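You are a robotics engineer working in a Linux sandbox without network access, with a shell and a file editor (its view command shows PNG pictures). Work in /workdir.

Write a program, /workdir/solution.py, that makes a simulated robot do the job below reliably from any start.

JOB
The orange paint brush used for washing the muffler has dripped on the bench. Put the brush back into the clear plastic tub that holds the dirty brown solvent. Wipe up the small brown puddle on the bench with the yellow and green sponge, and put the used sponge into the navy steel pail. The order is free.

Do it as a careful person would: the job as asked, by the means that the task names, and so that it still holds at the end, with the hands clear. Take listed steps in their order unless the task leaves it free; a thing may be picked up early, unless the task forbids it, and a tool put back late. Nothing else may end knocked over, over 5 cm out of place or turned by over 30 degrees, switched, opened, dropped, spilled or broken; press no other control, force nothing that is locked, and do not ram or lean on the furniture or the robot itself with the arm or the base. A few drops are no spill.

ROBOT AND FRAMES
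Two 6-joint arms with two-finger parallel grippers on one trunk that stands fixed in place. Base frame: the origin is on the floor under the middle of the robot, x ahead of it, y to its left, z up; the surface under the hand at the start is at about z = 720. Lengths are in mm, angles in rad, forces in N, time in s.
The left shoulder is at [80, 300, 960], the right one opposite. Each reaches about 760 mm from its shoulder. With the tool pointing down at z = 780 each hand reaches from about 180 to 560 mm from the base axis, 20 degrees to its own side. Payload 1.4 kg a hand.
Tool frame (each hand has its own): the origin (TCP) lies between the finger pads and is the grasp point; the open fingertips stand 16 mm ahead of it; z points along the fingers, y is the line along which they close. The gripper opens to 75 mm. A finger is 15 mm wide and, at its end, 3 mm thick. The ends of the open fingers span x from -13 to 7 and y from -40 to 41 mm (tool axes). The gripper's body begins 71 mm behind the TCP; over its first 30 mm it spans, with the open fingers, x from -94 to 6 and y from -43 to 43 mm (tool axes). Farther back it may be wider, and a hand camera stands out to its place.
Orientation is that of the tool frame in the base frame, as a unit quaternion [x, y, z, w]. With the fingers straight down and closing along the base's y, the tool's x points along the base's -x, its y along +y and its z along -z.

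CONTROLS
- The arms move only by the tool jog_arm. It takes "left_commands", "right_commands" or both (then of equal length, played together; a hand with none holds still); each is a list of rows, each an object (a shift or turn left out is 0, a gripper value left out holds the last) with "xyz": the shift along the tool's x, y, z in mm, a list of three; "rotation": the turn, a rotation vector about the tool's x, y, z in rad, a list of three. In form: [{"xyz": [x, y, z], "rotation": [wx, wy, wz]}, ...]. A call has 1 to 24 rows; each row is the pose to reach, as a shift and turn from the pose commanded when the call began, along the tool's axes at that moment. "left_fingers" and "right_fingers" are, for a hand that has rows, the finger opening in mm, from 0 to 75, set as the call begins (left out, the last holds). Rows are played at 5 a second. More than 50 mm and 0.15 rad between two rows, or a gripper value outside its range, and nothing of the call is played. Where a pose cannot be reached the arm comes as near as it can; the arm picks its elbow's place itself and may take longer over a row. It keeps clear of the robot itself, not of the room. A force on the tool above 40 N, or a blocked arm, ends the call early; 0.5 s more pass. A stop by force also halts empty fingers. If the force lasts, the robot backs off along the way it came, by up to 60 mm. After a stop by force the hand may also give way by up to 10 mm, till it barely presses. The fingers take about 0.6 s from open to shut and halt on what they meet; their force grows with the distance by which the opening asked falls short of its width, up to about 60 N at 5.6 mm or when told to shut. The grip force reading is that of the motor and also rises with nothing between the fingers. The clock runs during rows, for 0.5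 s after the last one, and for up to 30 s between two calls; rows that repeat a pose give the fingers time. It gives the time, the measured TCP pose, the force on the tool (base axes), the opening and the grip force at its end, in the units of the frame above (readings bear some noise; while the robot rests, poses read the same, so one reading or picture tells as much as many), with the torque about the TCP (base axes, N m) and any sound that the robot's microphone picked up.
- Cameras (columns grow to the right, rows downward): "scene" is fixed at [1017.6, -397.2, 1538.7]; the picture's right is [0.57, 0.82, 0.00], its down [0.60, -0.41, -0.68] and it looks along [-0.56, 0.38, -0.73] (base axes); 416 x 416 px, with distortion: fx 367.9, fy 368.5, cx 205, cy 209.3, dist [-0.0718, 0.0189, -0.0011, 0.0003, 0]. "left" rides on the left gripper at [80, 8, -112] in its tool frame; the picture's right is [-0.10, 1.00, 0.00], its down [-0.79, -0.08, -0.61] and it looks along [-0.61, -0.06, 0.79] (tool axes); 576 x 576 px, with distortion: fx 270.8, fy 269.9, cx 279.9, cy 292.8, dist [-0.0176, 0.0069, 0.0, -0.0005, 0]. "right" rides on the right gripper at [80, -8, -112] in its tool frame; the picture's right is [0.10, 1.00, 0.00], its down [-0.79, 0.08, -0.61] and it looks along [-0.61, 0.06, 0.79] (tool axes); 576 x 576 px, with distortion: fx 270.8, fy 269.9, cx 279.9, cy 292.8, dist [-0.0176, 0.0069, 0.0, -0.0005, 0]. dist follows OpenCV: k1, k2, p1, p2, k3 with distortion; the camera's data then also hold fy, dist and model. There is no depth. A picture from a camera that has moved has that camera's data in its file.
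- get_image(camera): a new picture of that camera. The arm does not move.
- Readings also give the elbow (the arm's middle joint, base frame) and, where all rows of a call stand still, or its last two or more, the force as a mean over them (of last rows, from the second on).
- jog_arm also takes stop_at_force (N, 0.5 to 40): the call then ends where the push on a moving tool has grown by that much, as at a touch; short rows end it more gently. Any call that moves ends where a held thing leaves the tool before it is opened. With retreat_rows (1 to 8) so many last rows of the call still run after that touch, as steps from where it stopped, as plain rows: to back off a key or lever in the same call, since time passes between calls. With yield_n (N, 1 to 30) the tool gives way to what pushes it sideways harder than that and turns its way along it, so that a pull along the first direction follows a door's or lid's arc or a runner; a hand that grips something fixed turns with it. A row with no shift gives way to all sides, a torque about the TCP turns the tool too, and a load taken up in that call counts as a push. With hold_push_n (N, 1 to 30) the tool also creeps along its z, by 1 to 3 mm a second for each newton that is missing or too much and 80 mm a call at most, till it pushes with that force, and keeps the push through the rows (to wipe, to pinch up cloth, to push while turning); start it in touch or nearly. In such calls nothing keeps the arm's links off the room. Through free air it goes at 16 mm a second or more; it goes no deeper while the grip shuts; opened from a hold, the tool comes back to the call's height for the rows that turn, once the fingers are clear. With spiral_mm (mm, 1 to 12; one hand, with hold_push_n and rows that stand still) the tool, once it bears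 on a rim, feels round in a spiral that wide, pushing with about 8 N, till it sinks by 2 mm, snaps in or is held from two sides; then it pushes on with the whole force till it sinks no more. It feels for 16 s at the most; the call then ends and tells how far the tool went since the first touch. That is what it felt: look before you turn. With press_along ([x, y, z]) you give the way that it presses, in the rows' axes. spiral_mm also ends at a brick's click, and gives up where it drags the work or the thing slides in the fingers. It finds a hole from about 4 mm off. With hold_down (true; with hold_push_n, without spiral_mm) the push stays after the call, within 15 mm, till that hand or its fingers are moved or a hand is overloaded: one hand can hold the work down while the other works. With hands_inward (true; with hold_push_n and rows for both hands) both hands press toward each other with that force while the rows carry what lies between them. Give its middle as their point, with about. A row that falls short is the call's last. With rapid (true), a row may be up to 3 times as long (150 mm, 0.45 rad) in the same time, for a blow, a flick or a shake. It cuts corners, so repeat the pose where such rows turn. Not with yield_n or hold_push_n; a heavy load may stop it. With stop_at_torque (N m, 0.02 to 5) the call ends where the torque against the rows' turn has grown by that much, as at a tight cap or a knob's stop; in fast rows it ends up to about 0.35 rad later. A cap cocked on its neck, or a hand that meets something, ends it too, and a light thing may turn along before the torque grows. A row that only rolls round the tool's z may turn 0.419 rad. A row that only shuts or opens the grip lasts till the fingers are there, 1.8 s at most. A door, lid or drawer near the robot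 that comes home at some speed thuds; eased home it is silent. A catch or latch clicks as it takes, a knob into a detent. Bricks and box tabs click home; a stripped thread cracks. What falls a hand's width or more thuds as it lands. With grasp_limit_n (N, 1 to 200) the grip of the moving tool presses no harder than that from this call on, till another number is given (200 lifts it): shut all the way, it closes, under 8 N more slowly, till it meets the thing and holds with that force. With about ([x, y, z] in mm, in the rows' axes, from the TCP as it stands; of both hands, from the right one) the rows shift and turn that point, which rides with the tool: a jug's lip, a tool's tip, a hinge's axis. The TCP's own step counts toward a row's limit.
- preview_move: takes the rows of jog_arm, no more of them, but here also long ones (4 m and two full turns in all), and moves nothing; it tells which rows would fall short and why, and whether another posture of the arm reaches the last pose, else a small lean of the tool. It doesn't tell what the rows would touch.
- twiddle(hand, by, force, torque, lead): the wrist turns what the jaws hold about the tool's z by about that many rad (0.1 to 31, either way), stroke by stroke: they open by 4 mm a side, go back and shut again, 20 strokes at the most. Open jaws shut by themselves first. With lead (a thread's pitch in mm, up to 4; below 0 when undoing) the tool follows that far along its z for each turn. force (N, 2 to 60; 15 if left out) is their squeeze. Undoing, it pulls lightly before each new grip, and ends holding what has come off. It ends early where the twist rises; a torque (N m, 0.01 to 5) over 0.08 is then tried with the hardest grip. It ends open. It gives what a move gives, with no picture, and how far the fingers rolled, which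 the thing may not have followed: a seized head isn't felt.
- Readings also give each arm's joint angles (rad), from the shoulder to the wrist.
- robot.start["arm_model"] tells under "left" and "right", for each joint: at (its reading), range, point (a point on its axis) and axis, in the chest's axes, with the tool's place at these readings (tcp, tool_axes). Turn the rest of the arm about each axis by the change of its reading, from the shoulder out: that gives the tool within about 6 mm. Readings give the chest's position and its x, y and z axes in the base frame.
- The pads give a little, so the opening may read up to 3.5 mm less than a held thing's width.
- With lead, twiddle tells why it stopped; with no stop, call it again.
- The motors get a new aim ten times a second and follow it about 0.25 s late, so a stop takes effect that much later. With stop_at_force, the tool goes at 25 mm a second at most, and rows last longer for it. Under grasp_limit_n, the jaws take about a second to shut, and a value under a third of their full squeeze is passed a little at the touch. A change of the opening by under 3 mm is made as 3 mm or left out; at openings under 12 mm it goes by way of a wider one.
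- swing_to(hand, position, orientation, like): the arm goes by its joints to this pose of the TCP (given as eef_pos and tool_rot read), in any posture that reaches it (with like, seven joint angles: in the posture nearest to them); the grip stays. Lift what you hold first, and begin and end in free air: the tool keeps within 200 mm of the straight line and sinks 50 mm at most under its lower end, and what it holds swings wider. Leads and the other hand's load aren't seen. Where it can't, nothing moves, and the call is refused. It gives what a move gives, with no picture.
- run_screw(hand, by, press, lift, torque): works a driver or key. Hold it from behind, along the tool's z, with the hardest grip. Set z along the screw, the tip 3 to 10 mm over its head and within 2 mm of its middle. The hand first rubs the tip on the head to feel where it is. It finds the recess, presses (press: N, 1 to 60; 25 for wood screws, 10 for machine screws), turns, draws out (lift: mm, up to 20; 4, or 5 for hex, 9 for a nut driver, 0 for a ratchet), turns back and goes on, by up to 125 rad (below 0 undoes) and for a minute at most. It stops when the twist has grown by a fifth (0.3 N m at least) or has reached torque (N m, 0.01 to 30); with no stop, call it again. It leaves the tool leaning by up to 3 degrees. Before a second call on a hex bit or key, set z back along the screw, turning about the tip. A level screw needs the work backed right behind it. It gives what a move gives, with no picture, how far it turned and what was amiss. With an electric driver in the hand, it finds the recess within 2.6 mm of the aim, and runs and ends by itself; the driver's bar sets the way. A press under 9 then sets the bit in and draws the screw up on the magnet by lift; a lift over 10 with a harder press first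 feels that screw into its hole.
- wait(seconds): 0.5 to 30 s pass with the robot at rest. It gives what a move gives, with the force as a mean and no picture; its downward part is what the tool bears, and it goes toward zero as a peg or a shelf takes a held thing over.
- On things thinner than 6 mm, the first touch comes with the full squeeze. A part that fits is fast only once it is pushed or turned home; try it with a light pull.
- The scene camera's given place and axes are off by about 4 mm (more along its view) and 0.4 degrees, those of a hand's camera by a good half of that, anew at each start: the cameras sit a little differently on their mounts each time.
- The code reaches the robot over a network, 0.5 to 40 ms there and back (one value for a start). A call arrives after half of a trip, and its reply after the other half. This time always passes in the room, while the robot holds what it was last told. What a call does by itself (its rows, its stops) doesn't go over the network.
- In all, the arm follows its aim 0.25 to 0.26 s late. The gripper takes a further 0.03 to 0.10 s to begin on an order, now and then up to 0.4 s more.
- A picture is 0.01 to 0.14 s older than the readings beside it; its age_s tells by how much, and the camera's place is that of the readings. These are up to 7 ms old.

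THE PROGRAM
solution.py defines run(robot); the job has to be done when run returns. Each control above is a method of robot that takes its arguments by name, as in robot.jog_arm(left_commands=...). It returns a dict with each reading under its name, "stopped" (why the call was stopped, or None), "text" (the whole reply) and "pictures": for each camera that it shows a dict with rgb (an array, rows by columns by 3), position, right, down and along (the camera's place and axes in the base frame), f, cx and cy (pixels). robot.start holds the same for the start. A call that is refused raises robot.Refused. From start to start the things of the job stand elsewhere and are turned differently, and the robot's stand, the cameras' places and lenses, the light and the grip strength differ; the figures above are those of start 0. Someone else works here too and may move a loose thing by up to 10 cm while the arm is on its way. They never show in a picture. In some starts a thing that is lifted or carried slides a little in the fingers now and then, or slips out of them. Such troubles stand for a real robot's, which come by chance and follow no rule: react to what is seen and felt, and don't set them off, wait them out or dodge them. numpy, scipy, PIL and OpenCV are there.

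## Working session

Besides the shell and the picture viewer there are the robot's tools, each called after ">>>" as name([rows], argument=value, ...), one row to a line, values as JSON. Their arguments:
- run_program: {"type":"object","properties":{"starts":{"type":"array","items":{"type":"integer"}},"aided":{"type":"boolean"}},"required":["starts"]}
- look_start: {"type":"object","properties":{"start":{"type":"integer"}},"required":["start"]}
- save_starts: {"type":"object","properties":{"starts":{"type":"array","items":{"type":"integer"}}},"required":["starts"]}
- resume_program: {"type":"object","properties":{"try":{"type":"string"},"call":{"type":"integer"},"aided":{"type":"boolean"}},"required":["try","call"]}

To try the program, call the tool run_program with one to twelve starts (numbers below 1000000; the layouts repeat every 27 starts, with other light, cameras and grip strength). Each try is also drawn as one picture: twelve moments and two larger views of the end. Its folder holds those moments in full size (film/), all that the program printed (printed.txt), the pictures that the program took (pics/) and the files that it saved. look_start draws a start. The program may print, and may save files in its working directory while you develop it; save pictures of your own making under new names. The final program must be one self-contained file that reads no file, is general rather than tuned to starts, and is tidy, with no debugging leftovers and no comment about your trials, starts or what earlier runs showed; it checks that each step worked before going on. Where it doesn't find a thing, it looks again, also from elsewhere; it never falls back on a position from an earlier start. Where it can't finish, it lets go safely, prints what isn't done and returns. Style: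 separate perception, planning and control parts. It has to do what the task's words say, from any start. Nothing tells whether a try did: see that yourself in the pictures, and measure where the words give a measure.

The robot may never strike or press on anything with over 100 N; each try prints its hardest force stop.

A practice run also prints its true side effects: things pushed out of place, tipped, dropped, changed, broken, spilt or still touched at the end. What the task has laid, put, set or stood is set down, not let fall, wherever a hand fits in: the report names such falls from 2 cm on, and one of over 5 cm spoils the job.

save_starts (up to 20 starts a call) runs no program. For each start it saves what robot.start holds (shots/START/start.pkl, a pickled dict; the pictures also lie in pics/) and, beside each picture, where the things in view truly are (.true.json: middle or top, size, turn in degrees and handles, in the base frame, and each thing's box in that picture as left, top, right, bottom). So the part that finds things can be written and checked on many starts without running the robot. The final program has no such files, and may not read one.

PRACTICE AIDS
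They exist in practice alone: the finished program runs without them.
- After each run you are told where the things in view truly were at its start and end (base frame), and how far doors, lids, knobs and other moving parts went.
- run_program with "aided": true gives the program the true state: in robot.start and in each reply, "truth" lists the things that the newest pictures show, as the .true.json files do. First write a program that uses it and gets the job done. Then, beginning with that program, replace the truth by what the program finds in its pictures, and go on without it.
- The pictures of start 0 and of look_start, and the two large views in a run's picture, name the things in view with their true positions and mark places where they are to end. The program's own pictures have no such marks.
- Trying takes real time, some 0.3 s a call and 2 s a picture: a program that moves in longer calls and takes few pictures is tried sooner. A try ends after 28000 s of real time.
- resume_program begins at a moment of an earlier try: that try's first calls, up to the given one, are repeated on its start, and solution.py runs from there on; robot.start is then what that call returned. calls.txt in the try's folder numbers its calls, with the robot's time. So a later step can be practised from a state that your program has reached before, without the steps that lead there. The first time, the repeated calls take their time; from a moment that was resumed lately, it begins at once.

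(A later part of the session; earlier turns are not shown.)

```bash
cd /workdir && cat src/d_shapes.py src/f_control.py
```

```text
# ======================================================================================
# Planning: the shapes of the hand and of the things, and routes clear of them
# ======================================================================================

SAG = 10.0


def box_balls(low, high, spacing=15.0):
    """Points all over a box, as balls (x, y, z, radius) without radius."""
    counts = np.ceil((np.array(high) - low) / spacing).astype(int) + 1
    points = np.array(list(itertools.product(*map(np.linspace, low, high, counts))))
    return np.c_[points, np.zeros(len(points))]


def rod_balls(start, end, radius, count):
    shares = np.linspace(0, 1, count)[:, None]
    return np.append(start, radius) * (1 - shares) + np.append(end, radius) * shares


def moved(frame, balls):
    return np.column_stack([apply(frame, balls[:, :3]), balls[:, 3]])


@functools.lru_cache(maxsize=None)
def finger_balls(opening):
    edges = []
    for side in (1, -1):
        corners = finger_corners(side, opening)
        tips, roots = (np.vstack([end, (end[:2] + end[2:]) / 2]) for end in (corners[:4], corners[4:]))
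        edges += [rod_balls(tip, root, 0.0, 9) for tip, root in zip(tips, roots)]
    return np.vstack(edges)


@functools.lru_cache(maxsize=None)
def palm_balls(hand):
    """The gripper's body with its camera on a stalk."""
    return np.vstack([box_balls((-94, -46, -101), (6, 46, -66), 20.0),
                      rod_balls((-44, 0, -100), (-44, 0, -190), 31.0, 6),
                      rod_balls((-10, 0, -114), (70, 8 * SIDE[hand], -114), 7.0, 10),
                      [(82, 8 * SIDE[hand], -114, 17.0)]])


class HandShape:
    """A hand's fingers, its body and what it holds, as balls in the tool's axes."""

    def __init__(self, hand, opening, held=None):
        self.hand, self.fingers, self.body = hand, finger_balls(round(opening)), palm_balls(hand)
        self.load = np.zeros((0, 4))
        if held is not None:
            self.load = moved(held.frame, box_balls(-held.size / 2, held.size / 2, 20.0))

    def limbs(self, joints):
        """The balls of the hand's body and of the arm, in the base frame."""
        places, tool = arm_chain(self.hand, joints)
        return np.vstack([moved(tool, self.body), rod_balls(places[1], places[2], 40.0, 8),
                          rod_balls(places[2], places[3], 38.0, 3), np.append(places[4], 42.0)])

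    def tips(self, tool):
        return moved(tool, np.vstack([self.fingers, self.load]))

    def whole(self, joints):
        return np.vstack([self.limbs(joints), self.tips(tool_pose(self.hand, joints))])

    def room(self, tool, obstacles, spare=7.0):
        """The clearance at a pose, where fingers and load may touch the bench; negative if it is out of reach."""
        joints = reach(self.hand, tool, spare=spare)
        if joints is None:
            return -math.inf
        return min(clearance(self.limbs(joints), obstacles + [Floor()]) - 4.0, clearance(self.tips(tool), obstacles))


def rectangle_distance(offsets, halves):
    """The signed distance of points from a box about the origin, in any number of dimensions."""
    beyond = np.abs(offsets) - halves
    return np.linalg.norm(np.maximum(beyond, 0), axis=1) + np.minimum(beyond.max(axis=1), 0)


class Obstacle:
    """Something with a signed distance; berth is the clearance that routes like to keep from it."""

    berth = 25.0


class Floor(Obstacle):
    """The bench top."""

    berth = 40.0

    @staticmethod
    def distance(points):
        return points[:, 2] - BENCH


class Block(Obstacle):
    def __init__(self, middle, size):
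        self.into, self.halves = inverse(middle), np.array(size) / 2

    def distance(self, points):
        return rectangle_distance(apply(self.into, points), self.halves)


class Drum(Obstacle):
    """The pail taken as solid, or with hollow, its wall alone."""

    berth = 35.0

    def __init__(self, frame, hollow=False):
        self.middle = frame[:2, 3]
        self.radius, self.half = (PAIL_RADIUS - 1.0, RIM_BEAD) if hollow else (0.0, PAIL_RADIUS + 2.0)

    def beside(self, points):
        return np.abs(np.linalg.norm(points[:, :2] - self.middle, axis=1) - self.radius) - self.half

    def distance(self, points):
        beside, above = self.beside(points), points[:, 2] - BENCH - PAIL_HEIGHT
        return np.hypot(np.maximum(beside, 0), np.maximum(above, 0)) + np.minimum(np.maximum(beside, above), 0)

    def headroom(self, balls, margin):
        """How far balls can sink straight down before one comes within the margin of the rim."""
        depth = (balls[:, 3] + margin) ** 2 - np.maximum(self.beside(balls), 0) ** 2
        over = depth > 0
        return float(np.min(balls[over, 2] - BENCH - PAIL_HEIGHT - np.sqrt(depth[over]), initial=math.inf))


class Basin(Obstacle):
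    """The tub's sloping wall."""

    def __init__(self, frame):
        self.into = inverse(frame)

    def distance(self, points):
        local = apply(self.into, points)
        inset = 3.0 + 6.0 * np.clip(1 - local[:, 2] / TUB_SIZE[2], 0, 1)
        across = rectangle_distance(local[:, :2], TUB_SIZE[:2] / 2) + inset
        return rectangle_distance(np.column_stack([across, local[:, 2]]), (3.0, TUB_SIZE[2]))


class Cluster(Obstacle):
    """Balls, such as those of the other arm."""

    def __init__(self, balls):
        self.balls = balls[balls[:, 3] > 10.0] + (0, 0, 0, 25.0)

    def distance(self, points):
        return (np.linalg.norm(points[:, None] - self.balls[:, :3], axis=2) - self.balls[:, 3]).min(axis=1)


CHEST = Block(pose((0.0, 0.0, 870.0)), (220.0, 800.0, 100.0))


def clearances(balls, obstacles):
    return np.array([np.min(thing.distance(balls[:, :3]) - balls[:, 3], initial=math.inf) for thing in obstacles])


def clearance(balls, obstacles):
    return float(np.min(clearances(balls, obstacles), initial=math.inf))


def joint_steps(start, goal, step=0.05):
    return np.linspace(start, goal, int(np.max(np.abs(goal - start) / (1, 1, 1, 1.5, 1.5, 3)) / step) + 2)


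def plan_route(shape, start, goal, obstacles):
    """Joint waypoints from start to goal that keep the arm clear, or None."""
    def room(joints):
        return clearances(shape.whole(joints) - (0.0, 0.0, SAG, 0.0), obstacles)

    def free(chain, needed):
        steps = [joints for a, b in zip(chain, chain[1:]) for joints in joint_steps(a, b)[1:]]
        return all(np.all(room(joints) >= needed) for joints in steps[::-1])

    def raised(joints, lift, fold):
        return np.clip(joints + (0, -lift, fold, 0, 0, 0), JOINT_LOW + 0.1, JOINT_HIGH - 0.1)

    ends = np.minimum(room(start), room(goal))
    for share in (1.0, 0.5):
        needed = np.minimum(share * np.array([thing.berth for thing in obstacles]), ends - 4.0)
        if free([start, goal], needed):
            return [goal]
        for lift, fold in itertools.product((0.1, 0.2, 0.32, 0.45, 0.65, 0.9), (0.0, 0.25, -0.25, 0.5)):
            first, middle, last = (raised(joints, lift, fold) for joints in (start, (start + goal) / 2, goal))
            for stops in ([middle], [first], [last], [first, last]):
                if free([start] + stops + [goal], needed):
                    return stops + [goal]
    return None


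def split_route(shape, start, route, pail):
    """The route in stages: short ones where the hand draws near to the pail below its rim."""
    chain = [start] + route
    stages, gone, last = [[]], 0.0, shape.whole(start)
    for joints in (joints for a, b in zip(chain, chain[1:]) for joints in joint_steps(a, b, 0.03)[1:]):
        balls = shape.whole(joints)
        gone += float(np.linalg.norm(balls - last, axis=1).max())
        last = balls
        low = balls[balls[:, 2] - balls[:, 3] < BENCH + PAIL_HEIGHT + 10.0]
        if pail is not None and gone > 60.0 and np.any(Drum(pail.frame).beside(low) - low[:, 3] < 100.0):
            stages.append([])
            gone = 0.0
        stages[-1].append(joints)
    return [stage for stage in stages if stage]


# ======================================================================================
# Control: the arms and the cameras
# ======================================================================================

class Setback(Exception):
    """A step has not worked out. The job then looks again and makes a new plan."""


class Impasse(Exception):
    """A step cannot be done, and trying again would not help."""


def read_tool(reading, hand):
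    return pose(reading[hand + "_eef_pos"], Rotation.from_quat(reading[hand + "_tool_rot"]).as_matrix())


class Arm:
    """One arm. It is given true poses and turns them into the rows that its motors need."""

    MOST_ROWS = 24
    EMPTY_WIDTH = 4.0

    def __init__(self, robot, hand, calibration):
        self.robot, self.hand, self.calibration = robot, hand, calibration
        self.reading = robot.start
        self.command = read_tool(self.reading, hand)
        self.opening, self.held = FULL_OPENING, None

    @property
    def pose(self):
        return self.calibration.true_pose(self.hand, read_tool(self.reading, self.hand))

    @property
    def aim(self):
        return self.calibration.true_pose(self.hand, self.command)

    @property
    def joints(self):
        return solve_joints(self.hand, self.aim)[0]

    @property
    def width(self):
        return float(self.reading[self.hand + "_width"])

    @property
    def shape(self):
        return HandShape(self.hand, max(self.width, self.opening), self.held)

    @property
    def load(self):
        """The held thing in the base frame."""
        return Sighting(self.held.model, self.pose @ self.held.frame)

    @property
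    def balls(self):
        return self.shape.whole(solve_joints(self.hand, self.pose)[0])

    def play(self, poses, **options):
        """Goes through closely spaced poses."""
        goals = [self.calibration.read_pose(self.hand, tool) for tool in poses]
        for start in range(0, len(goals), self.MOST_ROWS):
            part = goals[start:start + self.MOST_ROWS]
            steps = [difference(self.command, goal) for goal in part]
            rows = [{"xyz": step[:3].tolist(), "rotation": step[3:].tolist()} for step in steps]
            self.reading = self.robot.jog_arm(**{self.hand + "_commands": rows}, **options)
            stopped = self.reading["stopped"]
            self.command = read_tool(self.reading, self.hand) if stopped else part[-1]
            if stopped or self.held is not None and self.width < self.EMPTY_WIDTH:
                raise Setback(f"the {self.hand} arm stopped: {stopped or 'its fingers are empty'}")

    def slide(self, *goals, step=16.0):
        """Goes in straight lines through the goals."""
        poses, last = [], self.aim
        for goal in goals:
            way = difference(last, goal)
            count = int(max(np.linalg.norm(way[:3]) / step, np.linalg.norm(way[3:]) / (step * 0.004))) + 1
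            poses += [between(last, goal, share) for share in np.linspace(0, 1, count + 1)[1:]]
            last = goal
        self.play(poses + [last])

    def nudge(self, shift, step=16.0):
        self.slide(shifted(self.aim, shift), step=step)

    def swing(self, waypoints):
        """Goes through joint waypoints, more gently with a load."""
        step = 32.0 if self.held is None else 22.0
        chain = [self.joints] + list(waypoints)
        fine = [tool_pose(self.hand, joints) for a, b in zip(chain, chain[1:]) for joints in joint_steps(a, b, 0.006)]
        poses = [self.aim]
        for tool, following in zip(fine, fine[1:]):
            way = difference(poses[-1], following)
            if np.linalg.norm(way[:3]) > step or np.linalg.norm(way[3:]) > step * 0.004:
                poses.append(tool)
        self.play(poses[1:] + [fine[-1]] * 2)

    def miss(self, goal):
        return goal[:3, 3] - self.pose[:3, 3]

    def follow(self, goal, press=0.0):
        """Goes on to a goal, aiming beyond it by as much as the soft joints are trailing."""
        self.slide(shifted(goal, np.clip(self.miss(self.aim), -8.0, 8.0) - UP * press), step=8.0)

    def haul(self, goal, tolerance, step=10.0):
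        """Goes level to a goal against friction, and makes up for what that has held the hand back."""
        way = self.miss(goal) * LEVEL
        self.slide(shifted(goal, UP * (self.aim[2, 3] - goal[2, 3])), step=step)
        short = self.miss(goal) @ way / np.linalg.norm(way)
        if short > 45.0:
            raise Setback(f"something holds the {self.hand} hand back")
        if short > tolerance:
            self.nudge(way * short / np.linalg.norm(way), step)

    def fingers(self, opening, force=200.0):
        self.opening = float(opening)
        self.play([self.aim] * 3, grasp_limit_n=force, **{self.hand + "_fingers": self.opening})

    def open_to(self, opening):
        self.held = None
        if opening != self.opening:
            self.fingers(opening)

    @contextlib.contextmanager
    def lowered(self, goal, press=0.0):
        """Comes straight down to a goal, aiming press beyond it, and goes straight up again whatever happens."""
        top = self.aim[2, 3]
        try:
            self.follow(shifted(goal, UP * 15.0))
            self.follow(goal, press)
            if self.miss(goal)[2] < -12.0:
                raise Setback(f"the {self.hand} hand has met something on its way down")
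            yield
        finally:
            self.nudge(UP * (top + SAG - self.aim[2, 3]), step=10.0)


class Lookout:
    """Takes pictures, places them by the calibration and keeps the scene up to date with them."""

    RECENT = 9

    def __init__(self, robot, calibration, arms, scene):
        self.robot, self.calibration, self.arms, self.scene = robot, calibration, arms, scene
        self.views = []
        for camera in ("scene",) + HANDS:
            self._place(View(camera, robot.start["pictures"][camera]), True)
        for view in self.views:
            self._study(view)

    def look(self, camera):
        view = View(camera, self.robot.get_image(camera=camera)["pictures"][camera])
        self._place(view, camera in HANDS)
        self._study(view)
        return view

    def sights(self, name, hand):
        """Whether a thing now shows to that hand's camera or, if that has a poor view, to the fixed one."""
        found = self.look(hand).found.get(name)
        if found is not None and found.error < 5.0:
            return True
        return name in self.look("scene").found or found is not None

    def review(self):
        """Goes over all pictures again with what the calibration has learned since."""
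        self.scene.lost.update(MODELS)
        for view in self.views:
            self._study(view)

    def _place(self, view, calibrate):
        if view.camera in HANDS:
            tool = view.given @ inverse(self.calibration.mounts[view.camera])
            view.joints = solve_joints(view.camera, tool)[0]
            hide_own_hand(view, tool, self.arms[view.camera].width)
        view.pose = self.calibration.predict(view)
        for hand, arm in self.arms.items():
            if hand != view.camera:
                view.hide_balls(arm.balls)
        if calibrate:
            self.calibration.add(view)
            self.calibration.solve()
        self.views.append(view)
        for old in self.views[:-self.RECENT]:
            old.colours, old.masks = None, {}

    def _study(self, view):
        arm = self.arms.get(view.camera)
        if arm is not None and arm.held is not None:
            self._study_load(view, arm)
        view.found = {}
        things = self.scene.things
        for name in (name for name in MODELS if name not in self.scene.away):
            last, pail = things.get(name), things.get("pail") if name != "pail" else None
            found = find_on_bench(name, view, last, pail) if last is None or last.on_bench else None
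            if found is None and last is not None and arm is not None:
                found = find_near(view, last, ON_BENCH, pail)
            if found is not None and self.scene.note(found):
                view.found[name] = found

    def _study_load(self, view, arm):
        """Sees how the held thing sits in the fingers, then leaves its part of the picture aside."""
        tool = view.pose @ inverse(self.calibration.camera_mount(arm.hand))
        load = Sighting(arm.held.model, tool @ arm.held.frame)
        if load.model.name == "brush":
            found = find_near(view, load, IN_HAND)
            if found is not None and found.apart(load) > 10.0:
                load, arm.held = found, Sighting(found.model, inverse(tool) @ found.frame)
        view.hide(load.corners, grow=8)
```

```bash
cd /workdir && cat src/e_tasks.py
```

```text
# ======================================================================================
# Planning: grasps, places to lay things, wiping strokes and moves of the pail
# ======================================================================================

PAD = np.array([-3.0, 0.0, FINGERTIP])
STRAIGHT_DOWN = 32.0
BRUSH_NECK = -11.0
OPENING = {"brush": 50.0, "sponge": FULL_OPENING}
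TUB_OPENING, HOOK_OPENING, DRAG_OPENING = 42.0, 30.0, 24.0
GENTLE_FALL, MOST_FALL = 18.0, 42.0
HARD_GRASP = 5.0


class Scene:
    """What is known of the bench. Things that are away are held or put away; lost ones must be found anew."""

    def __init__(self):
        self.things, self.puddle, self.bench, self.pail_home = {}, None, None, None
        self.away, self.lost = set(), set(MODELS)

    def note(self, found):
        """Takes a sighting in, unless a better one is at hand. Returns whether it is believed."""
        name = found.model.name
        if name in self.lost:
            self.things[name] = found
            if found.firm:
                self.lost.discard(name)
            return True
        last = self.things[name]
        agrees = found.model is last.model and found.apart(last) < 12.0 + 2 * found.error
        if found.error < max(last.error + 1.0, 3.5) if agrees else found.firm:
            self.things[name] = found
        return agrees or found.firm

    def imagine(self, model, frame):
        """The scene as it would be with one thing elsewhere."""
        other = copy.copy(self)
        other.things = {**self.things, model.name: Sighting(model, frame)}
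        return other

    def obstacles(self, without=None, hollow=None):
        shapes = [CHEST]
        for name, thing in self.things.items():
            if name == without:
                continue
            if name == "pail":
                shapes.append(Drum(thing.frame, hollow == name))
            elif name == "tub":
                shapes.append(Basin(thing.frame) if hollow == name else
                              Block(shifted(thing.frame, UP * TUB_SIZE[2] / 2), TUB_SIZE + (4.0, 4.0, 0.0)))
            else:
                shapes.append(Block(thing.frame, thing.size))
        return shapes


def first(candidates):
    return next(iter(candidates), None)


def cost_of(move):
    return math.inf if move is None else move.cost


def heading(yaw):
    return np.array([math.cos(yaw), math.sin(yaw), 0.0])


def leaning_out(hand, point, lean, roll=0.0):
    """Tool axes that lean away from the hand's shoulder."""
    return turn("z", bearing(hand, point)) @ turn("y", -lean) @ downward(roll)


def tips_at(point, axes):
    """The tool pose with the middle of the fingertips at a point."""
    return pose(np.asarray(point, float) - axes @ PAD, axes)


def held_as(thing, tool):
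    """The thing in the tool's axes, once the fingers have centred it."""
    frame = inverse(tool) @ thing.frame
    across = np.array([0.0, math.copysign(1.0, frame[1, 1]), 0.0])
    along = frame[:3, 0] * (1, 0, 1) / math.hypot(frame[0, 0], frame[2, 0])
    return Sighting(thing.model, pose(frame[:3, 3] * (1, 0, 1), np.column_stack([along, across, np.cross(along, across)])))


def parking_pose(hand):
    return pose((320.0, 340.0 * SIDE[hand], 925.0), downward(0.0, 0.15))


def survey_poses(hand):
    side = SIDE[hand]
    for x, y, z, yaw, lean in ((400, 190, 930, -1.0, 0.1), (440, 60, 950, 0.5, 0.25), (380, 60, 930, -0.3, 0.1),
                               (330, 330, 930, 0.4, 0.3), (500, 260, 940, 0.0, 0.6), (300, 90, 920, -1.2, 0.0)):
        place = (x, y * side, z)
        tool = pose(place, downward(yaw * side, lean))
        if reach(hand, tool) is None:
            tool = pose(place, leaning_out(hand, place, max(lean, 0.25), yaw * side - bearing(hand, place)))
        yield tool


def overlook(shape, point, scene, roll=0.0, distance=270.0):
    """A pose from which the hand's camera has a free view of a point."""
    for lean, extra in itertools.product(np.radians(range(0, 61, 10)), (0.0, 40.0, 80.0)):
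        axes = leaning_out(shape.hand, point, lean, roll)
        sight = axes @ ((-0.05, 0.0, 1.0) if len(shape.load) else (-0.24, 0.0, 0.97))
        tool = pose(point - sight * (distance + extra) - axes @ (80.0, 0.0, -112.0), axes)
        if shape.room(tool, scene.obstacles() + [Floor()]) > 30.0:
            return tool
    return None


def hover(shape, tool, height, obstacles):
    """A pose that high over another, drawn back toward the shoulder as far as reach and room require."""
    back = -heading(bearing(shape.hand, tool[:3, 3]))
    poses = (shifted(tool, UP * height * share + back * way) for share in (1.0, 0.7) for way in (0, 15, 30, 50, 75))
    return first(above for above in poses if shape.room(above, obstacles, spare=4.0) > 8.0)


def can_set_down(shape, tool, obstacles, margin, height=STRAIGHT_DOWN):
    """Whether the hand can come straight down to a pose."""
    return all(shape.room(shifted(tool, UP * rise), obstacles, spare) > margin
               for rise, spare in ((0.0, 7.0), (height, 3.0), (height / 2, 3.0)))


class Move:
    """A hand's pose at work, reached straight down from rise above it, and the path that it follows from there."""

    def __init__(self, hand, tool, opening, rise=STRAIGHT_DOWN, path=(), cost=0.0, held=None):
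        self.hand, self.tool, self.opening, self.rise = hand, tool, opening, rise
        self.path, self.cost, self.held = list(path), cost, held

    def carried(self, motion):
        """The same move on a thing that has made this motion."""
        other = copy.copy(self)
        other.tool, other.path = motion @ self.tool, [motion @ tool for tool in self.path]
        return other


def grasps(hand, thing, scene, offsets, depth, leans, flips=(0.0, math.pi)):
    """Feasible grasps, the easiest first. offsets maps places along the thing, seen from the camera, to costs."""
    options = sorted((abs(lean - leans[0]) / 10 + abs(side) / 3 + cost, flip, offset, lean, side)
                     for flip in flips for offset, cost in offsets(flip).items()
                     for lean in leans for side in (0, -6, 6, -12, 12))
    opening = OPENING[thing.model.name]
    shape = HandShape(hand, opening)
    obstacles = scene.obstacles(thing.model.name, hollow="tub" if thing.model.name == "brush" else None)
    for cost, flip, offset, lean, side in options:
        point = (offset, 0.0, thing.size[2] / 2 - depth + abs(side) * 0.3)
        tool = thing.frame @ tips_at(point, downward(flip, math.radians(lean), math.radians(side)))
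        if can_set_down(shape, tool, obstacles, 6.0):
            yield Move(hand, tool, opening, cost=cost, held=held_as(thing, tool))


def brush_grasps(hand, brush, scene, flips=(0.0, math.pi)):
    return grasps(hand, brush, scene, lambda flip: {BRUSH_NECK - 3.0 * math.cos(flip): 0.0, 35.0: 3.0, -45.0: 5.0},
                  BRUSH_SIZE[2] - 1.0, [0, *range(-20, 0, 5), *range(5, 55, 5)], flips)


def wiping_grasps(hand, sponge, scene):
    end = sponge.size[0] / 2 - 21.0
    return grasps(hand, sponge, scene, lambda flip: {0.0: 0.0, -end / 2: 1.2, end / 2: 1.2, -end: 3.0, end: 3.0},
                  21.0, [0, *range(-20, 0, 5), *range(5, 50, 5)])


def sponge_hardness(sponge, scene):
    """The cost of the easiest grasp of the sponge by either hand."""
    return min(cost_of(first(wiping_grasps(hand, sponge, scene))) for hand in HANDS)


def pail_grasps(hand, sponge, scene):
    """Shallow grasps that leave the sponge under the gripper's body, so that it reaches far into the pail."""
    end = sponge.size[0] / 2 - 22.0

    def offsets(flip):
        return {-end * math.cos(flip): 0.0, -end * math.cos(flip) / 2: 0.7, 0.0: 2.0}

    return grasps(hand, sponge, scene, offsets, 17.0, [0, -10, -5, 5, 10, 15, 20, 25, 30])


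def plan_tub(hand, held, scene):
    """The move that leans the brush in the tub, bristles in the solvent and handle on the rim."""
    shape, tub, rise = HandShape(hand, TUB_OPENING), scene.things["tub"], TUB_SIZE[2] + 20.0
    obstacles = scene.obstacles("brush", hollow="tub")
    for askew, roll in itertools.product(np.radians([0, -10, 10, -18, 18]), (0, -10, 10, -20, 20)):
        tip = np.array([64.0 - 12.0 * abs(askew), 62.0 * math.tan(askew), 4.0 + abs(roll) * 0.2])
        slope = math.atan2(TUB_SIZE[2] - tip[2], (tip[0] + TUB_SIZE[0] / 2 - 4.0) / math.cos(askew))
        axes = turn("z", askew) @ turn("y", slope) @ turn("x", math.radians(roll))
        brush = pose(tip - axes @ (BRUSH_SIZE * (0.5, 0.0, -0.5)), axes)
        tools = [tub.frame @ pose(axes=turn("z", end)) @ brush @ inverse(held.frame) for end in (0.0, math.pi)]
        for tool in sorted(tools, key=lambda tool: abs(solve_joints(hand, tool)[0][5])):
            if can_set_down(shape, tool, obstacles, 6.0, rise):
                return Move(hand, tool, TUB_OPENING, rise)
    return None


def brush_for_tub(hand, brush, scene):
    """A grasp from which the brush can go into the tub; its handle then lies before the hand's camera."""
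    def roomy(move):
        return move is not None and all(reach(hand, shifted(move.tool, UP * rise), 0.2, 20.0) is not None
                                        for rise in (0.0, move.rise))

    options = list(itertools.takewhile(lambda grasp: grasp.cost <= 4.0, brush_grasps(hand, brush, scene, flips=(0.0,))))
    return first(grasp for fit in (roomy, bool) for grasp in options if fit(plan_tub(hand, grasp.held, scene)))


def brush_grasp(hand, scene):
    """A grasp by which that hand can put the brush into the tub, or else the easiest of either hand."""
    brush = scene.things["brush"]
    return brush_for_tub(hand, brush, scene) or min((first(brush_grasps(each, brush, scene)) for each in HANDS), key=cost_of)


def resting_places(model, scene, others=()):
    """Free places between the hands, the handiest first."""
    outline = box_balls(-model.size / 2, model.size / 2, 30.0)
    outline = outline[outline[:, 2] < -1.0]
    obstacles = scene.obstacles(model.name) + list(others)
    puddle = np.zeros((0, 2)) if scene.puddle is None else scene.puddle[::7]
    places = []
    for x, y, yaw in itertools.product(range(300, 541, 20), range(-120, 121, 30), range(0, 360, 15)):
        frame = flat_pose(x, y, math.radians(yaw), model.rest)
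        balls = moved(frame, outline)
        edge, room = scene.bench.margin(balls).min(), clearance(balls, obstacles)
        if edge < 8.0 or room < 15.0:
            continue
        wet = np.min(rectangle_distance((puddle - (x, y)) @ frame[:2, :2], model.size[:2] / 2), initial=99.0)
        far = max(np.linalg.norm(arm_base(hand)[:2] - (x, y)) for hand in HANDS)
        places.append((max(far, 450.0) + 2 * max(45.0 - edge, 0) + max(70.0 - room, 0) + 400.0 * (wet < 6.0)
                       + max(25.0 - wet, 0), frame))
    return [frame for _, frame in sorted(places, key=lambda place: place[0])]


def plan_resting(hand, held, scene, serves, others=()):
    """The tool pose that lays a held thing where serves(frame) holds, or None."""
    shape = HandShape(hand, OPENING[held.model.name], held)
    obstacles = scene.obstacles(held.model.name)
    within_reach = (frame for frame in resting_places(held.model, scene, others)
                    if can_set_down(shape, frame @ inverse(held.frame), obstacles, 12.0))
    frame = first(frame for frame in itertools.islice(within_reach, 150) if serves(frame))
    return None if frame is None else frame @ inverse(held.frame)


def drag_move(hand, sponge, way, obstacles):
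    """Both fingertips on the sponge's top, so far back that friction on the bench does not tip it over."""
    shape, along = HandShape(hand, DRAG_OPENING), way / np.linalg.norm(way)
    top = sponge.place + UP * sponge.size[2] / 2

    def inside(points):
        return -rectangle_distance(apply(inverse(sponge.frame), points)[:, :2], sponge.size[:2] / 2).max()

    def pressing(point, turned, lean):
        axes = downward(bearing(hand, top) + math.radians(turned), math.radians(lean))
        return pose(point - axes @ (-11.0, 0.0, FINGERTIP), axes)

    def free(tool):
        return can_set_down(shape, shifted(tool, -UP * 6.0), obstacles, 6.0)

    for lean, back, turned in itertools.product(range(10, 70, 5), (20.0, 14.0, 26.0), (0, 10, -10, 20, -20)):
        start = pressing(top - along * back, turned, lean)
        tips = apply(start, [(-11.0, side * (DRAG_OPENING / 2 + 2.0), FINGERTIP) for side in (1, -1)])
        if inside(tips) < 6.0 or inside([top + along * (1.3 * sponge.size[2] - back)]) < 4.0 or not free(start):
            continue
        for last_lean in (*range(10, lean, 5), lean):
            end = pressing(top - along * back + way, turned, last_lean)
            if all(free(between(start, end, share)) for share in (1.0, 0.7, 0.35)):
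                return Move(hand, start, DRAG_OPENING, path=[end])
    return None


def plan_drag(sponge, scene):
    """The move that draws the sponge to where it is easier to grasp."""
    outline = box_balls(-sponge.size / 2, sponge.size / 2, 20.0)
    obstacles = scene.obstacles("sponge")
    snug = min(14.0, clearance(moved(sponge.frame, outline), obstacles) - 2.0)
    options = []
    for hand, swerve, length in itertools.product(HANDS, np.radians(range(-60, 61, 15)), (50.0, 65.0, 85.0, 110.0)):
        way = -length * heading(bearing(hand, sponge.place) + swerve)
        path = [moved(shifted(sponge.frame, way * share), outline) for share in (0.3, 0.65, 1.0)]
        if min(clearance(balls, obstacles) for balls in path) < snug or scene.bench.margin(path[-1]).min() < 15.0:
            continue
        after = scene.imagine(sponge.model, shifted(sponge.frame, way))
        hardness = min(9.0, sponge_hardness(after.things["sponge"], after))
        far = np.linalg.norm((sponge.place + way - arm_base(hand))[:2])
        options.append((hardness + abs(swerve) + far / 100 + length / 100, hand, way))
    moves = (drag_move(hand, sponge, way, obstacles) for _, hand, way in sorted(options, key=lambda option: option[0]))
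    return first(filter(None, moves))


class WipingPlan:
    """Strokes that lead a held sponge over as much of the puddle as there is room for."""

    LANES, SPOTS = np.arange(-72.0, 73.0, 6.0), np.arange(-80.0, 81.0, 8.0)
    MARGIN, SOFTNESS, SHORTEST = 11.0, 7.0, 5

    def __init__(self, hand, held, scene, puddle):
        self.hand, self.held, self.middle = hand, held, puddle.mean(axis=0)
        self.shape, self.obstacles = HandShape(hand, 45.0, held), scene.obstacles("sponge", hollow="tub")
        self.shape.load[:, 3] = -self.SOFTNESS
        self.rooms, self.strokes = {}, []
        left = puddle - self.middle
        while len(left) > 0 and len(self.strokes) < 5:
            stroke, worth = self._best_stroke(left)
            if stroke is None:
                break
            self.strokes.append(stroke)
            left = left[worth == 0]
        self.left, self.share = left + self.middle, 1.0 - len(left) / len(puddle)

    def is_free(self, stroke, scene):
        obstacles = scene.obstacles("sponge", hollow="tub")
        return all(self.shape.room(between(stroke.tool, stroke.path[0], share), obstacles, 0.0) > 3.0
                   for share in (0.0, 0.5, 1.0))

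    def _tool(self, yaw, lane, spot):
        return flat_pose(*self.middle, yaw, self.held.model.rest) @ pose((lane, spot, 0.0)) @ inverse(self.held.frame)

    def _room(self, *place):
        if place not in self.rooms:
            self.rooms[place] = self.shape.room(self._tool(*place), self.obstacles, spare=10.0)
        return self.rooms[place]

    def _worth(self, points, lane, low, high):
        """How surely a stroke wipes each point: not at all close to the sponge's edge, fully well inside it."""
        depth = -rectangle_distance(points - (lane, (low + high) / 2), (self.held.size[0] / 2, (high - low) / 2 + 22.0))
        return np.where(depth > 7.0, np.minimum(0.5 + depth / 50.0, 1.0), 0.0)

    def _best_stroke(self, points):
        options = []
        for yaw in np.radians(range(0, 360, 15)):
            local = points @ turn("z", yaw)[:2, :2]
            centre, half = (local[:, 1].max() + local[:, 1].min()) / 2, max(np.ptp(local[:, 1]) / 2, 36.0)
            spots = self.SPOTS[np.abs(self.SPOTS - centre) <= half + 16.0]
            twisted = 0.02 * abs(solve_joints(self.hand, self._tool(yaw, 0.0, 0.0))[0][5])
            for lane in self.LANES:
                hope = self._worth(local, lane, -200.0, 200.0).mean() * (1.0 - twisted)
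                options.append((hope, twisted, yaw, lane, spots, local, centre, half))
        best, best_worth, most = None, None, 0.02
        for hope, twisted, yaw, lane, spots, local, centre, half in sorted(options, key=lambda option: -option[0]):
            if hope <= most + 0.01:
                break
            runs = itertools.groupby(spots, lambda spot: self._room(yaw, lane, spot) > self.MARGIN)
            run = max((list(run) for free, run in runs if free), key=len, default=[])
            while len(run) > 9 and max(centre - run[0], run[-1] - centre) > half:
                run.pop(0 if centre - run[0] > run[-1] - centre else -1)
            if len(run) >= self.SHORTEST:
                worth = self._worth(local, lane, run[0], run[-1])
                merit = worth.mean() * (1.0 - twisted) * min(1.0, 0.8 + len(run) / 45)
                stroke = self._stroke(yaw, lane, (run[0], run[-1])) if merit > most else None
                if stroke is not None:
                    best, best_worth, most = stroke, worth, merit
        return best, best_worth

    def _stroke(self, yaw, lane, ends):
        """The stroke from its roomier end; where that is tight, the hand comes down from above the tub's rim."""
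        start, end = sorted(ends, key=lambda spot: -self._room(yaw, lane, spot))
        tool = self._tool(yaw, lane, start)
        rise = STRAIGHT_DOWN if self._room(yaw, lane, start) > 24.0 else TUB_SIZE[2] + 14.0
        if not can_set_down(self.shape, tool, self.obstacles, self.MARGIN - 3.0, rise):
            return None
        return Move(self.hand, tool, None, rise, [self._tool(yaw, lane, end)])


def sponge_for_wiping(sponge, scene, puddle):
    """The grasp of either hand that best joins ease with a free run over the puddle, or None."""
    best, least, tried = None, math.inf, set()
    for grasp in heapq.merge(*(wiping_grasps(hand, sponge, scene) for hand in HANDS), key=cost_of):
        if best is not None and grasp.cost > min(least - 0.5, HARD_GRASP):
            break
        frame = grasp.held.frame
        kind = grasp.hand, round(frame[0, 3] / 15.0), round(frame[2, 0] / frame[0, 0] / 0.17)
        if kind not in tried:
            tried.add(kind)
            cost = grasp.cost + 60.0 * (1.0 - WipingPlan(grasp.hand, grasp.held, scene, puddle).share)
            if cost < least:
                best, least = grasp, cost
    return best


def plan_lowering(hand, held, scene):
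    """The move down into the pail; its cost is how far the sponge is then from lying on the pail's floor."""
    pail = scene.things["pail"]
    wall, shape = Drum(pail.frame, hollow=True), HandShape(hand, FULL_OPENING, held)
    obstacles = scene.obstacles("sponge", hollow="pail")
    options = []
    for roll, lean, tip, back in itertools.product(range(-100, 101, 20), range(-5, 26, 5), (0, -8), range(20, 51, 5)):
        axes = leaning_out(hand, pail.place, math.radians(lean), math.radians(roll)) @ turn("y", -math.radians(tip))
        tool = pose(pail.place + UP * 400.0 - axes @ (-back, 0.0, -60.0), axes)
        load = moved(tool, shape.load)
        if np.linalg.norm(load[:, :2] - pail.place[:2], axis=1).max() > PAIL_RADIUS - 11.0:
            continue
        sink = min(wall.headroom(moved(tool, np.vstack([shape.fingers, shape.body])), 6.0), load[:, 2].min() - BENCH - PAIL_FLOOR)
        bottom = shifted(tool, -UP * sink)
        fall = (bottom @ held.frame)[2, 3] - held.model.rest - PAIL_FLOOR
        if fall < MOST_FALL and reach(hand, bottom) is not None:
            options.append((fall + abs(roll) / 60 + abs(tip) / 4, fall, bottom))
    axis = np.cross(heading(bearing(hand, pail.place)), UP)
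    for _, fall, bottom in sorted(options, key=lambda option: option[0])[:60]:
        rise = BENCH + PAIL_HEIGHT + 22.0 - shape.tips(bottom)[:, 2].min()
        pivot = apply(bottom, (-20.0, 0.0, -10.0))
        for extra in (0.0, 0.12, 0.24, 0.36, 0.5):
            way = [pose(pivot + UP * rise * share) @ twist(np.r_[0, 0, 0, axis * extra * max(share - 0.3, 0) / 0.7])
                   @ shifted(bottom, -pivot) for share in np.linspace(1, 0, 9)]
            if all(reach(hand, tool, spare=5.0) is not None for tool in way) and all(
                    clearance(shape.whole(solve_joints(hand, tool)[0]), obstacles) > 4.5 for tool in way):
                return Move(hand, way[0], FULL_OPENING, 0.0, way[1:], fall)
    return None


def sponge_for_pail(hand, sponge, scene, most_fall):
    """A grasp from which the sponge can be lowered that near to the pail's floor."""
    options = itertools.islice(pail_grasps(hand, sponge, scene), 4)
    return first(grasp for grasp in options if cost_of(plan_lowering(hand, grasp.held, scene)) <= most_fall)


def plan_pail_move(hand, scene, goal):
    """The move that pushes the pail to a place farther out, or draws it by its rim to a nearer one."""
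    pail = scene.things["pail"]
    way = (goal - pail.place) * LEVEL
    pushing = way @ heading(bearing(hand, pail.place)) > 0
    facing = way / np.linalg.norm(way) * (1 if pushing else -1)
    opening, slack = (FULL_OPENING, 16.0) if pushing else (HOOK_OPENING, 10.0)
    shape = HandShape(hand, opening)
    wall, obstacles = Drum(pail.frame, hollow=True), scene.obstacles("pail")
    leans = range(50, 76, 5) if pushing else range(25, 81, 5)
    for height, lean in itertools.product((75.0, 100.0) if pushing else (PAIL_HEIGHT - 28.0, PAIL_HEIGHT - 16.0), leans):
        axes = downward(math.atan2(facing[1], facing[0]), math.radians(lean))
        tool = tips_at(pail.place + UP * height - facing * (PAIL_RADIUS + 25.0 if pushing else 0.0), axes)
        nudge = way / np.linalg.norm(way)
        touch = first(shifted(tool, nudge * gone) for gone in range(100)
                      if clearance(moved(shifted(tool, nudge * gone), shape.fingers), [wall]) < 0.5)
        start, end = shifted(touch, -nudge * slack), shifted(touch, way + nudge * RIM_OVERHANG * pushing)
        rise = STRAIGHT_DOWN if pushing else PAIL_HEIGHT - height + 20.0
        if (can_set_down(shape, start, obstacles + [wall], 2.0, rise)
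                and all(can_set_down(shape, between(start, end, share), obstacles, 10.0, rise) for share in (0.5, 1.0))):
            return Move(hand, start, opening, rise, [end])
    return None


def pail_places(hand, scene):
    """Places nearer to the hand's shoulder to which the pail can be drawn."""
    pail, base = scene.things["pail"], arm_base(hand)
    obstacles = scene.obstacles("pail")
    ring = np.column_stack([Pail.RING * PAIL_RADIUS + UP * 15.0, np.zeros(len(Pail.RING))])
    snug = min(20.0, clearance(moved(pail.frame, ring), obstacles) - 2.0)
    for swerve, distance in itertools.product((0, -5, -10, -16, 5), (490.0, 470.0, 510.0, 450.0)):
        place = base + distance * heading(bearing(hand, pail.place) + SIDE[hand] * -math.radians(swerve))
        place[2] = BENCH
        path = [moved(pose(pail.place + (place - pail.place) * share), ring) for share in (0.25, 0.5, 0.75, 1.0)]
        if (np.linalg.norm(place - pail.place) > 15.0 and scene.bench.margin(path[-1]).min() > 15.0
                and min(clearance(balls, obstacles) for balls in path) > snug
                and plan_pail_move(hand, scene, place) is not None):
            yield place
```

```bash
cd /workdir && cat src/g_skills.py src/h_job.py
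```

```text
# ======================================================================================
# Control: skills made of looks and motions
# ======================================================================================

GRIP_FORCE = {"brush": 30.0, "sponge": 10.0}
GRIP_WIDTHS = {"brush": (7.0, 32.0), "sponge": (14.0, 66.0)}
TOUCHING, WIPING, DRAGGING = 4.0, 12.0, 24.0


class Worker:
    """The robot's skills. The soft arms press by aiming beyond what they touch."""

    def __init__(self, robot):
        start = robot.start
        self.calibration = Calibration(
            {hand: inverse(read_tool(start, hand)) @ View(hand, start["pictures"][hand]).given for hand in HANDS})
        self.arms = {hand: Arm(robot, hand, self.calibration) for hand in HANDS}
        self.scene = Scene()
        self.lookout = Lookout(robot, self.calibration, self.arms, self.scene)

    def holder(self, name):
        return first(arm for arm in self.arms.values() if arm.held is not None and arm.held.model.name == name)

    def travel(self, arm, goal):
        """Goes to a pose in free air, with an eye on the pail where the way leads close by it."""
        other = self.arms[opposite(arm.hand)]
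        route = plan_route(arm.shape, arm.joints, solve_joints(arm.hand, goal)[0],
                           self.scene.obstacles() + [Floor(), Cluster(other.balls)])
        if route is None:
            raise Setback("there is no free way")
        pail = self.scene.things.get("pail")
        for count, stage in enumerate(split_route(arm.shape, arm.joints, route, pail)):
            if count > 0:
                self.lookout.look("scene")
                if self.scene.things["pail"].apart(pail) > 20.0:
                    raise Setback("the pail has moved")
            arm.swing(stage)
        if np.linalg.norm(arm.miss(goal)) > 35.0:
            arm.command = read_tool(arm.reading, arm.hand)
            raise Setback(f"the {arm.hand} arm has fallen short")

    def rise(self, arm):
        above = hover(arm.shape, arm.aim, 45.0, self.scene.obstacles())
        if above is not None:
            arm.slide(above)

    def park(self, hand):
        arm, goal = self.arms[hand], parking_pose(hand)
        if np.linalg.norm(arm.miss(goal)) > 30.0:
            self.travel(arm, goal)

    def use(self, hand):
        """The arm of that hand, once the other one is out of its way."""
        self.park(opposite(hand))
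        return self.arms[hand]

    def view_from(self, hand, tool):
        self.travel(self.use(hand), tool)
        return self.lookout.look(hand)

    def views_of(self, hand, point, rolls=(0.0,)):
        """Pictures of a point, one for each roll of the hand for which there is room."""
        for roll in rolls:
            tool = overlook(self.arms[hand].shape, point, self.scene, roll)
            if tool is not None:
                yield self.view_from(hand, tool)

    def search(self, name):
        """Makes sure of where a thing is: looks from the fixed camera, over its likely places and all about."""
        things = self.scene.things

        def views():
            last = things.get(name)
            yield self.lookout.look("scene")
            for thing in filter(None, dict.fromkeys((things.get(name), last))):
                yield from self.views_of(nearer_hand(thing.place), thing.place, (0.0, 0.8, -0.8))
            for hand in HANDS:
                for tool in survey_poses(hand):
                    yield self.view_from(hand, tool)

        if name not in self.scene.lost:
            return things[name]
        seen = []
        for view in views():
            seen = [view] + seen[:2] if view.camera in HANDS else seen
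            if name in self.scene.lost and name in OPENING and len(seen) == 3:
                found = find_anyhow(name, seen)
                if found is not None:
                    self.scene.note(found)
            if name not in self.scene.lost:
                return things[name]
        raise Impasse(f"the {name} is nowhere to be seen")

    def close_in(self, name, plan):
        """Brings a hand over a thing in steps, till it is seen where the plan has it. Returns the arm and the move.

        Where the thing does not show, the hand steps back to look; if it has not moved, the hand was hiding it.
        """
        move, thing, hidden = None, self.search(name), False
        for step in range(8):
            move = move or plan()
            if move is None:
                raise Setback(f"there is no way to work on the {name}")
            arm = self.use(move.hand)
            held, low = arm.held, shifted(move.tool, UP * move.rise)
            if held is None:
                arm.open_to(move.opening)
            high, way = hover(arm.shape, low, 50.0, self.scene.obstacles()), difference(arm.aim, low)
            close = high is None or step > 0 and np.linalg.norm(way[:3]) < 110.0 and np.linalg.norm(way[3:]) < 0.4
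            self.travel(arm, low if close else high)
            if not self.lookout.sights(name, move.hand) and close and not hidden:
                self.scene.lost.add(name)
                close, hidden = False, self.search(name).apart(thing) < 15.0
            seen = self.scene.things[name]
            changed = seen.model is not thing.model or seen.apart(thing) > 7.0 or arm.held is not held
            move, thing = None if changed else move.carried(thing.motion_to(seen)), seen
            if close and not changed:
                return arm, move
        raise Setback(f"the {name} does not stay in place")

    def take(self, name, plan):
        arm, grasp = self.close_in(name, plan)
        narrowest, widest = GRIP_WIDTHS[name]
        with arm.lowered(grasp.tool, TOUCHING if name == "brush" else 0.0):
            arm.fingers(0.0, GRIP_FORCE[name])
            if not narrowest < arm.width < widest:
                arm.open_to(grasp.opening)
                self.scene.lost.add(name)
                raise Setback(f"the fingers have missed the {name}")
            arm.held = held_as(self.scene.things.pop(name), arm.pose)
            self.scene.away.add(name)
        self.lookout.look(arm.hand)
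        return arm

    def expect(self, thing):
        """Notes that a thing which was away should now lie about there on the bench."""
        model = thing.model
        self.scene.things[model.name] = Sighting(model, flat_pose(*thing.place[:2], yaw_of(thing.frame), model.rest))
        self.scene.away.discard(model.name)
        self.scene.lost.add(model.name)

    def check_grip(self, arm):
        """Takes note if the held thing has left the fingers."""
        if arm.held is None:
            return
        name, load = arm.held.model.name, arm.load
        with contextlib.suppress(Setback):
            arm.fingers(0.0, GRIP_FORCE[name])
        if arm.width < GRIP_WIDTHS[name][0]:
            arm.open_to(OPENING[name])
            self.expect(load)

    def lay(self, arm, tool):
        """Sets the held thing down on the bench."""
        name, low = arm.held.model.name, shifted(tool, UP * STRAIGHT_DOWN)
        self.use(arm.hand)
        self.travel(arm, low)
        self.lookout.look(arm.hand)
        if not can_set_down(arm.shape, tool, self.scene.obstacles(), 4.0):
            raise Setback(f"the place for the {name} is no longer free")
        with arm.lowered(tool, TOUCHING):
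            self.expect(arm.load)
            arm.open_to(OPENING[name])
        self.rise(arm)
        self.lookout.look(arm.hand)

    def drag_sponge(self):
        arm, move = self.close_in("sponge", lambda: plan_drag(self.scene.things["sponge"], self.scene))
        sponge = self.scene.things["sponge"]
        with arm.lowered(move.tool, DRAGGING):
            self.expect(Sighting(sponge.model, shifted(sponge.frame, move.path[0][:3, 3] - move.tool[:3, 3])))
            arm.haul(move.path[0], 8.0)
        self.rise(arm)
        self.lookout.look(arm.hand)

    def wipe(self, arm, plan):
        """Rubs the held sponge to and fro along each stroke."""
        self.use(arm.hand)
        for stroke in plan.strokes:
            self.travel(arm, shifted(stroke.tool, UP * stroke.rise))
            self.lookout.look(arm.hand)
            if not plan.is_free(stroke, self.scene):
                raise Setback("the way over the puddle is no longer free")
            with arm.lowered(stroke.tool, WIPING):
                origin = arm.aim
                for goal in (stroke.path[0], stroke.tool):
                    arm.haul(goal, 6.0, step=12.0)
                arm.slide(origin)

    def lean_brush(self, arm):
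        """Leans the held brush in the tub."""
        _, move = self.close_in("tub", lambda: plan_tub(arm.hand, arm.held, self.scene))
        with arm.lowered(move.tool, TOUCHING / 2):
            self.scene.things["brush"] = arm.load
            arm.open_to(min(move.opening, arm.width + 20.0))

    def move_pail(self, goal):
        """Slides the pail to a place, and notes where it stood before the robot first touched it."""
        hand, pail = nearer_hand(goal), self.search("pail")

        def plan():
            if self.scene.things["pail"].apart(pail) > 25.0:
                raise Setback("the pail has moved")
            return plan_pail_move(hand, self.scene, goal)

        arm, move = self.close_in("pail", plan)
        if self.scene.pail_home is None:
            self.scene.pail_home = self.scene.things["pail"].place
        way = move.path[0][:3, 3] - move.tool[:3, 3]
        with arm.lowered(move.tool):
            self.expect(Sighting(MODELS["pail"][0], pose(goal)))
            arm.haul(move.path[0], 5.0, step=8.0)
            arm.nudge((move.path[0][:3, 3] - arm.aim[:3, 3] - way * 14.0 / np.linalg.norm(way)) * LEVEL, step=8.0)
        self.rise(arm)
        self.lookout.look(hand)

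    def lower_sponge(self, arm):
        """Lowers the held sponge to the pail's floor, lets go and comes out by the same way."""
        _, move = self.close_in("pail", lambda: plan_lowering(arm.hand, arm.held, self.scene))
        gone = [arm.aim]
        try:
            for tool in move.path[:1] + move.path[1::2]:
                arm.follow(tool)
                if arm.miss(tool)[2] < -20.0:
                    raise Setback("the hand has met something on its way into the pail")
                gone.append(arm.aim)
            arm.open_to(move.opening)
        finally:
            arm.slide(*gone[::-1], step=10.0)
            self.rise(arm)


# ======================================================================================
# The job
# ======================================================================================

class Job:
    """The steps of the job. Each does what is needed next, and returns True once it has seen that it is done."""

    TURNS = 16
    WIPING_PASSES = 5

    def __init__(self, robot):
        self.robot, self.worker = robot, Worker(robot)
        self.scene, self.lookout = self.worker.scene, self.worker.lookout
        self.survey_left = [(hand, tool) for part in (slice(3), slice(3, None))
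                            for hand in HANDS for tool in list(survey_poses(hand))[part]]
        self.unwiped, self.passes, self.fresh_grasp = None, 0, False
        self.most_fall = GENTLE_FALL

    def attempt(self, step):
        """Repeats a step till it is done. Returns None then, or else what stood in its way."""
        trouble = "it could not be confirmed"
        for _ in range(self.TURNS):
            try:
                if step():
                    return None
            except Impasse as impasse:
                return str(impasse)
            except (Setback, self.robot.Refused) as setback:
                trouble = str(setback)
                for arm in self.worker.arms.values():
                    with contextlib.suppress(Setback, self.robot.Refused):
                        self.worker.check_grip(arm)
        return trouble

    def survey(self):
        """Looks the bench over from several sides, till the things and the puddle have been found."""
        scene = self.scene
        while self.survey_left:
            self.worker.view_from(*self.survey_left.pop(0))
            if len(self.survey_left) <= 6:
                self.lookout.review()
                scene.bench = BenchOutline(self.worker.calibration)
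                scene.puddle = find_puddle(self.lookout.views, list(scene.things.values()), scene.bench)
                if scene.puddle is not None and not scene.lost:
                    break
        self.unwiped = scene.puddle
        return True

    def set_aside(self, arm, serves=None, others=()):
        """Lays the held thing on the bench, if possible at a place for which serves(thing) holds."""
        model = arm.held.model
        tool = None
        if serves is not None:
            tool = plan_resting(arm.hand, arm.held, self.scene, lambda frame: serves(Sighting(model, frame)), others)
        if tool is None:
            tool = plan_resting(arm.hand, arm.held, self.scene, lambda frame: True)
        if tool is None:
            raise Setback(f"there is no free place for the {model.name}")
        self.worker.lay(arm, tool)

    def return_brush(self):
        """Takes the brush and leans it in the tub; where the grasp does not serve, by way of the bench."""
        worker, scene = self.worker, self.scene
        tub = worker.search("tub")
        hand = nearer_hand(tub.place)
        if worker.holder("brush") is None:
            if "brush" in scene.away:
                return self.check_brush(hand)
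            if brush_in_tub(worker.search("brush"), tub):
                scene.away.add("brush")
                return True
            worker.take("brush", lambda: brush_grasp(hand, scene))
        arm = worker.holder("brush")
        if plan_tub(arm.hand, arm.held, scene) is None:
            self.set_aside(arm, lambda brush: cost_of(brush_for_tub(hand, brush, scene)) <= 2.0)
        else:
            worker.lean_brush(arm)
        return False

    def check_brush(self, hand):
        """Looks from two sides whether the brush lies in the tub."""
        worker, scene = self.worker, self.scene
        views = list(worker.views_of(hand, scene.things["tub"].place + UP * 30.0, (0.7, -0.7)))
        brush = find_anyhow("brush", views, [scene.things["brush"].frame]) if views else None
        if brush is None:
            worker.expect(scene.things["brush"])
            return False
        scene.things["brush"] = brush
        if not brush_in_tub(brush, scene.things["tub"]):
            scene.away.discard("brush")
        return "brush" in scene.away

    def wipe_puddle(self):
        """Wipes and looks in turn till no stain shows, with a new grasp where the old one does not reach."""
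        worker, scene = self.worker, self.scene
        if scene.puddle is None:
            raise Impasse("no puddle has been found")
        arm = worker.holder("sponge")
        if self.unwiped is None:
            self.unwiped = self.check_puddle(arm)
        if len(self.unwiped) == 0:
            return True
        if self.passes >= self.WIPING_PASSES:
            raise Impasse("a stain remains")
        if arm is None:
            self.fetch_sponge()
            return False
        plan = WipingPlan(arm.hand, arm.held, scene, self.unwiped)
        if plan.share > (0.0 if self.fresh_grasp else 0.6):
            self.unwiped, self.passes, self.fresh_grasp = None, self.passes + 1, False
            worker.wipe(arm, plan)
        else:
            self.passes += self.fresh_grasp
            self.set_aside(arm)
        return False

    def fetch_sponge(self):
        """Takes the sponge for wiping, or first draws it nearer if it is hard to grasp."""
        worker, scene = self.worker, self.scene
        sponge = worker.search("sponge")
        if sponge_hardness(sponge, scene) > HARD_GRASP and plan_drag(sponge, scene) is not None:
            worker.drag_sponge()
        else:
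            worker.take("sponge", lambda: sponge_for_wiping(scene.things["sponge"], scene, self.unwiped))
            self.fresh_grasp = True

    def check_puddle(self, arm):
        """Points all over what is left of the puddle; all of it if its place cannot be seen."""
        puddle = self.scene.puddle
        middle, views = np.append(puddle.mean(axis=0), BENCH), []
        for view in self.worker.views_of(nearer_hand(middle) if arm is None else arm.hand, middle, (0.6, -0.6, 0.0, 1.2)):
            views.append(view)
            remains = puddle_remains(views, list(self.scene.things.values()), puddle) if len(views) > 1 else None
            if remains is not None:
                return remains
        return puddle

    def scene_for_sponge(self):
        """The scene with the pail where a hand can reach down to its floor."""
        pail = self.worker.search("pail")
        hand = nearer_hand(pail.place)
        if np.linalg.norm((pail.place - arm_base(hand))[:2]) < 520.0:
            return self.scene
        place = first(pail_places(hand, self.scene))
        return self.scene if place is None else self.scene.imagine(pail.model, pose(place))

    def bin_sponge(self):
        """Sets the sponge down in the pail, which is first drawn nearer if it stands too far out."""
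        worker, scene = self.worker, self.scene
        hand = nearer_hand(worker.search("pail").place)
        arm = worker.holder("sponge")
        if arm is None and "sponge" in scene.away | scene.lost and self.check_sponge(hand):
            return True
        if arm is not None and cost_of(plan_lowering(arm.hand, arm.held, scene)) <= self.most_fall:
            worker.lower_sponge(arm)
            return False
        ready = self.scene_for_sponge()
        if arm is not None:
            self.set_aside(arm, lambda sponge: sponge_for_pail(hand, sponge, ready, GENTLE_FALL) is not None,
                           [Drum(ready.things["pail"].frame)])
        elif ready is not scene:
            worker.search("sponge")
            worker.move_pail(ready.things["pail"].place)
        else:
            worker.take("sponge", lambda: sponge_for_pail(hand, scene.things["sponge"], scene, GENTLE_FALL)
                        or sponge_for_pail(hand, scene.things["sponge"], scene, MOST_FALL))
            self.most_fall = MOST_FALL
        return False

    def check_sponge(self, hand):
        """Looks whether the sponge lies in the pail."""
        scene = self.scene
        views = self.worker.views_of(hand, scene.things["pail"].place + UP * 60.0, (0.0, 0.8))
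        if any(sponge_in_pail(view, scene.things["pail"]) for view in views):
            scene.things.pop("sponge", None)
            scene.away.add("sponge")
            return True
        if "sponge" in scene.away:
            self.worker.expect(Sighting(MODELS["sponge"][0], scene.things["pail"].frame))
        return False

    def restore_pail(self):
        home = self.scene.pail_home
        if home is None or np.linalg.norm(self.worker.search("pail").place - home) < 20.0:
            return True
        self.worker.move_pail(home)
        return False

    def clear_hands(self):
        for arm in self.worker.arms.values():
            if arm.held is not None:
                self.set_aside(arm)
        for hand in HANDS:
            self.worker.park(hand)
        return True


def run(robot):
    job = Job(robot)
    for step, undone in ((job.survey, "the bench has not been looked over"),
                         (job.return_brush, "the brush is not in the tub"),
                         (job.wipe_puddle, "the puddle is not wiped up"),
                         (job.bin_sponge, "the sponge is not in the pail"),
                         (job.restore_pail, "the pail is not back in its place"),
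                         (job.clear_hands, "the hands are not clear")):
        trouble = job.attempt(step)
        if trouble is not None:
            print(f"Not done: {undone} ({trouble}).")
```

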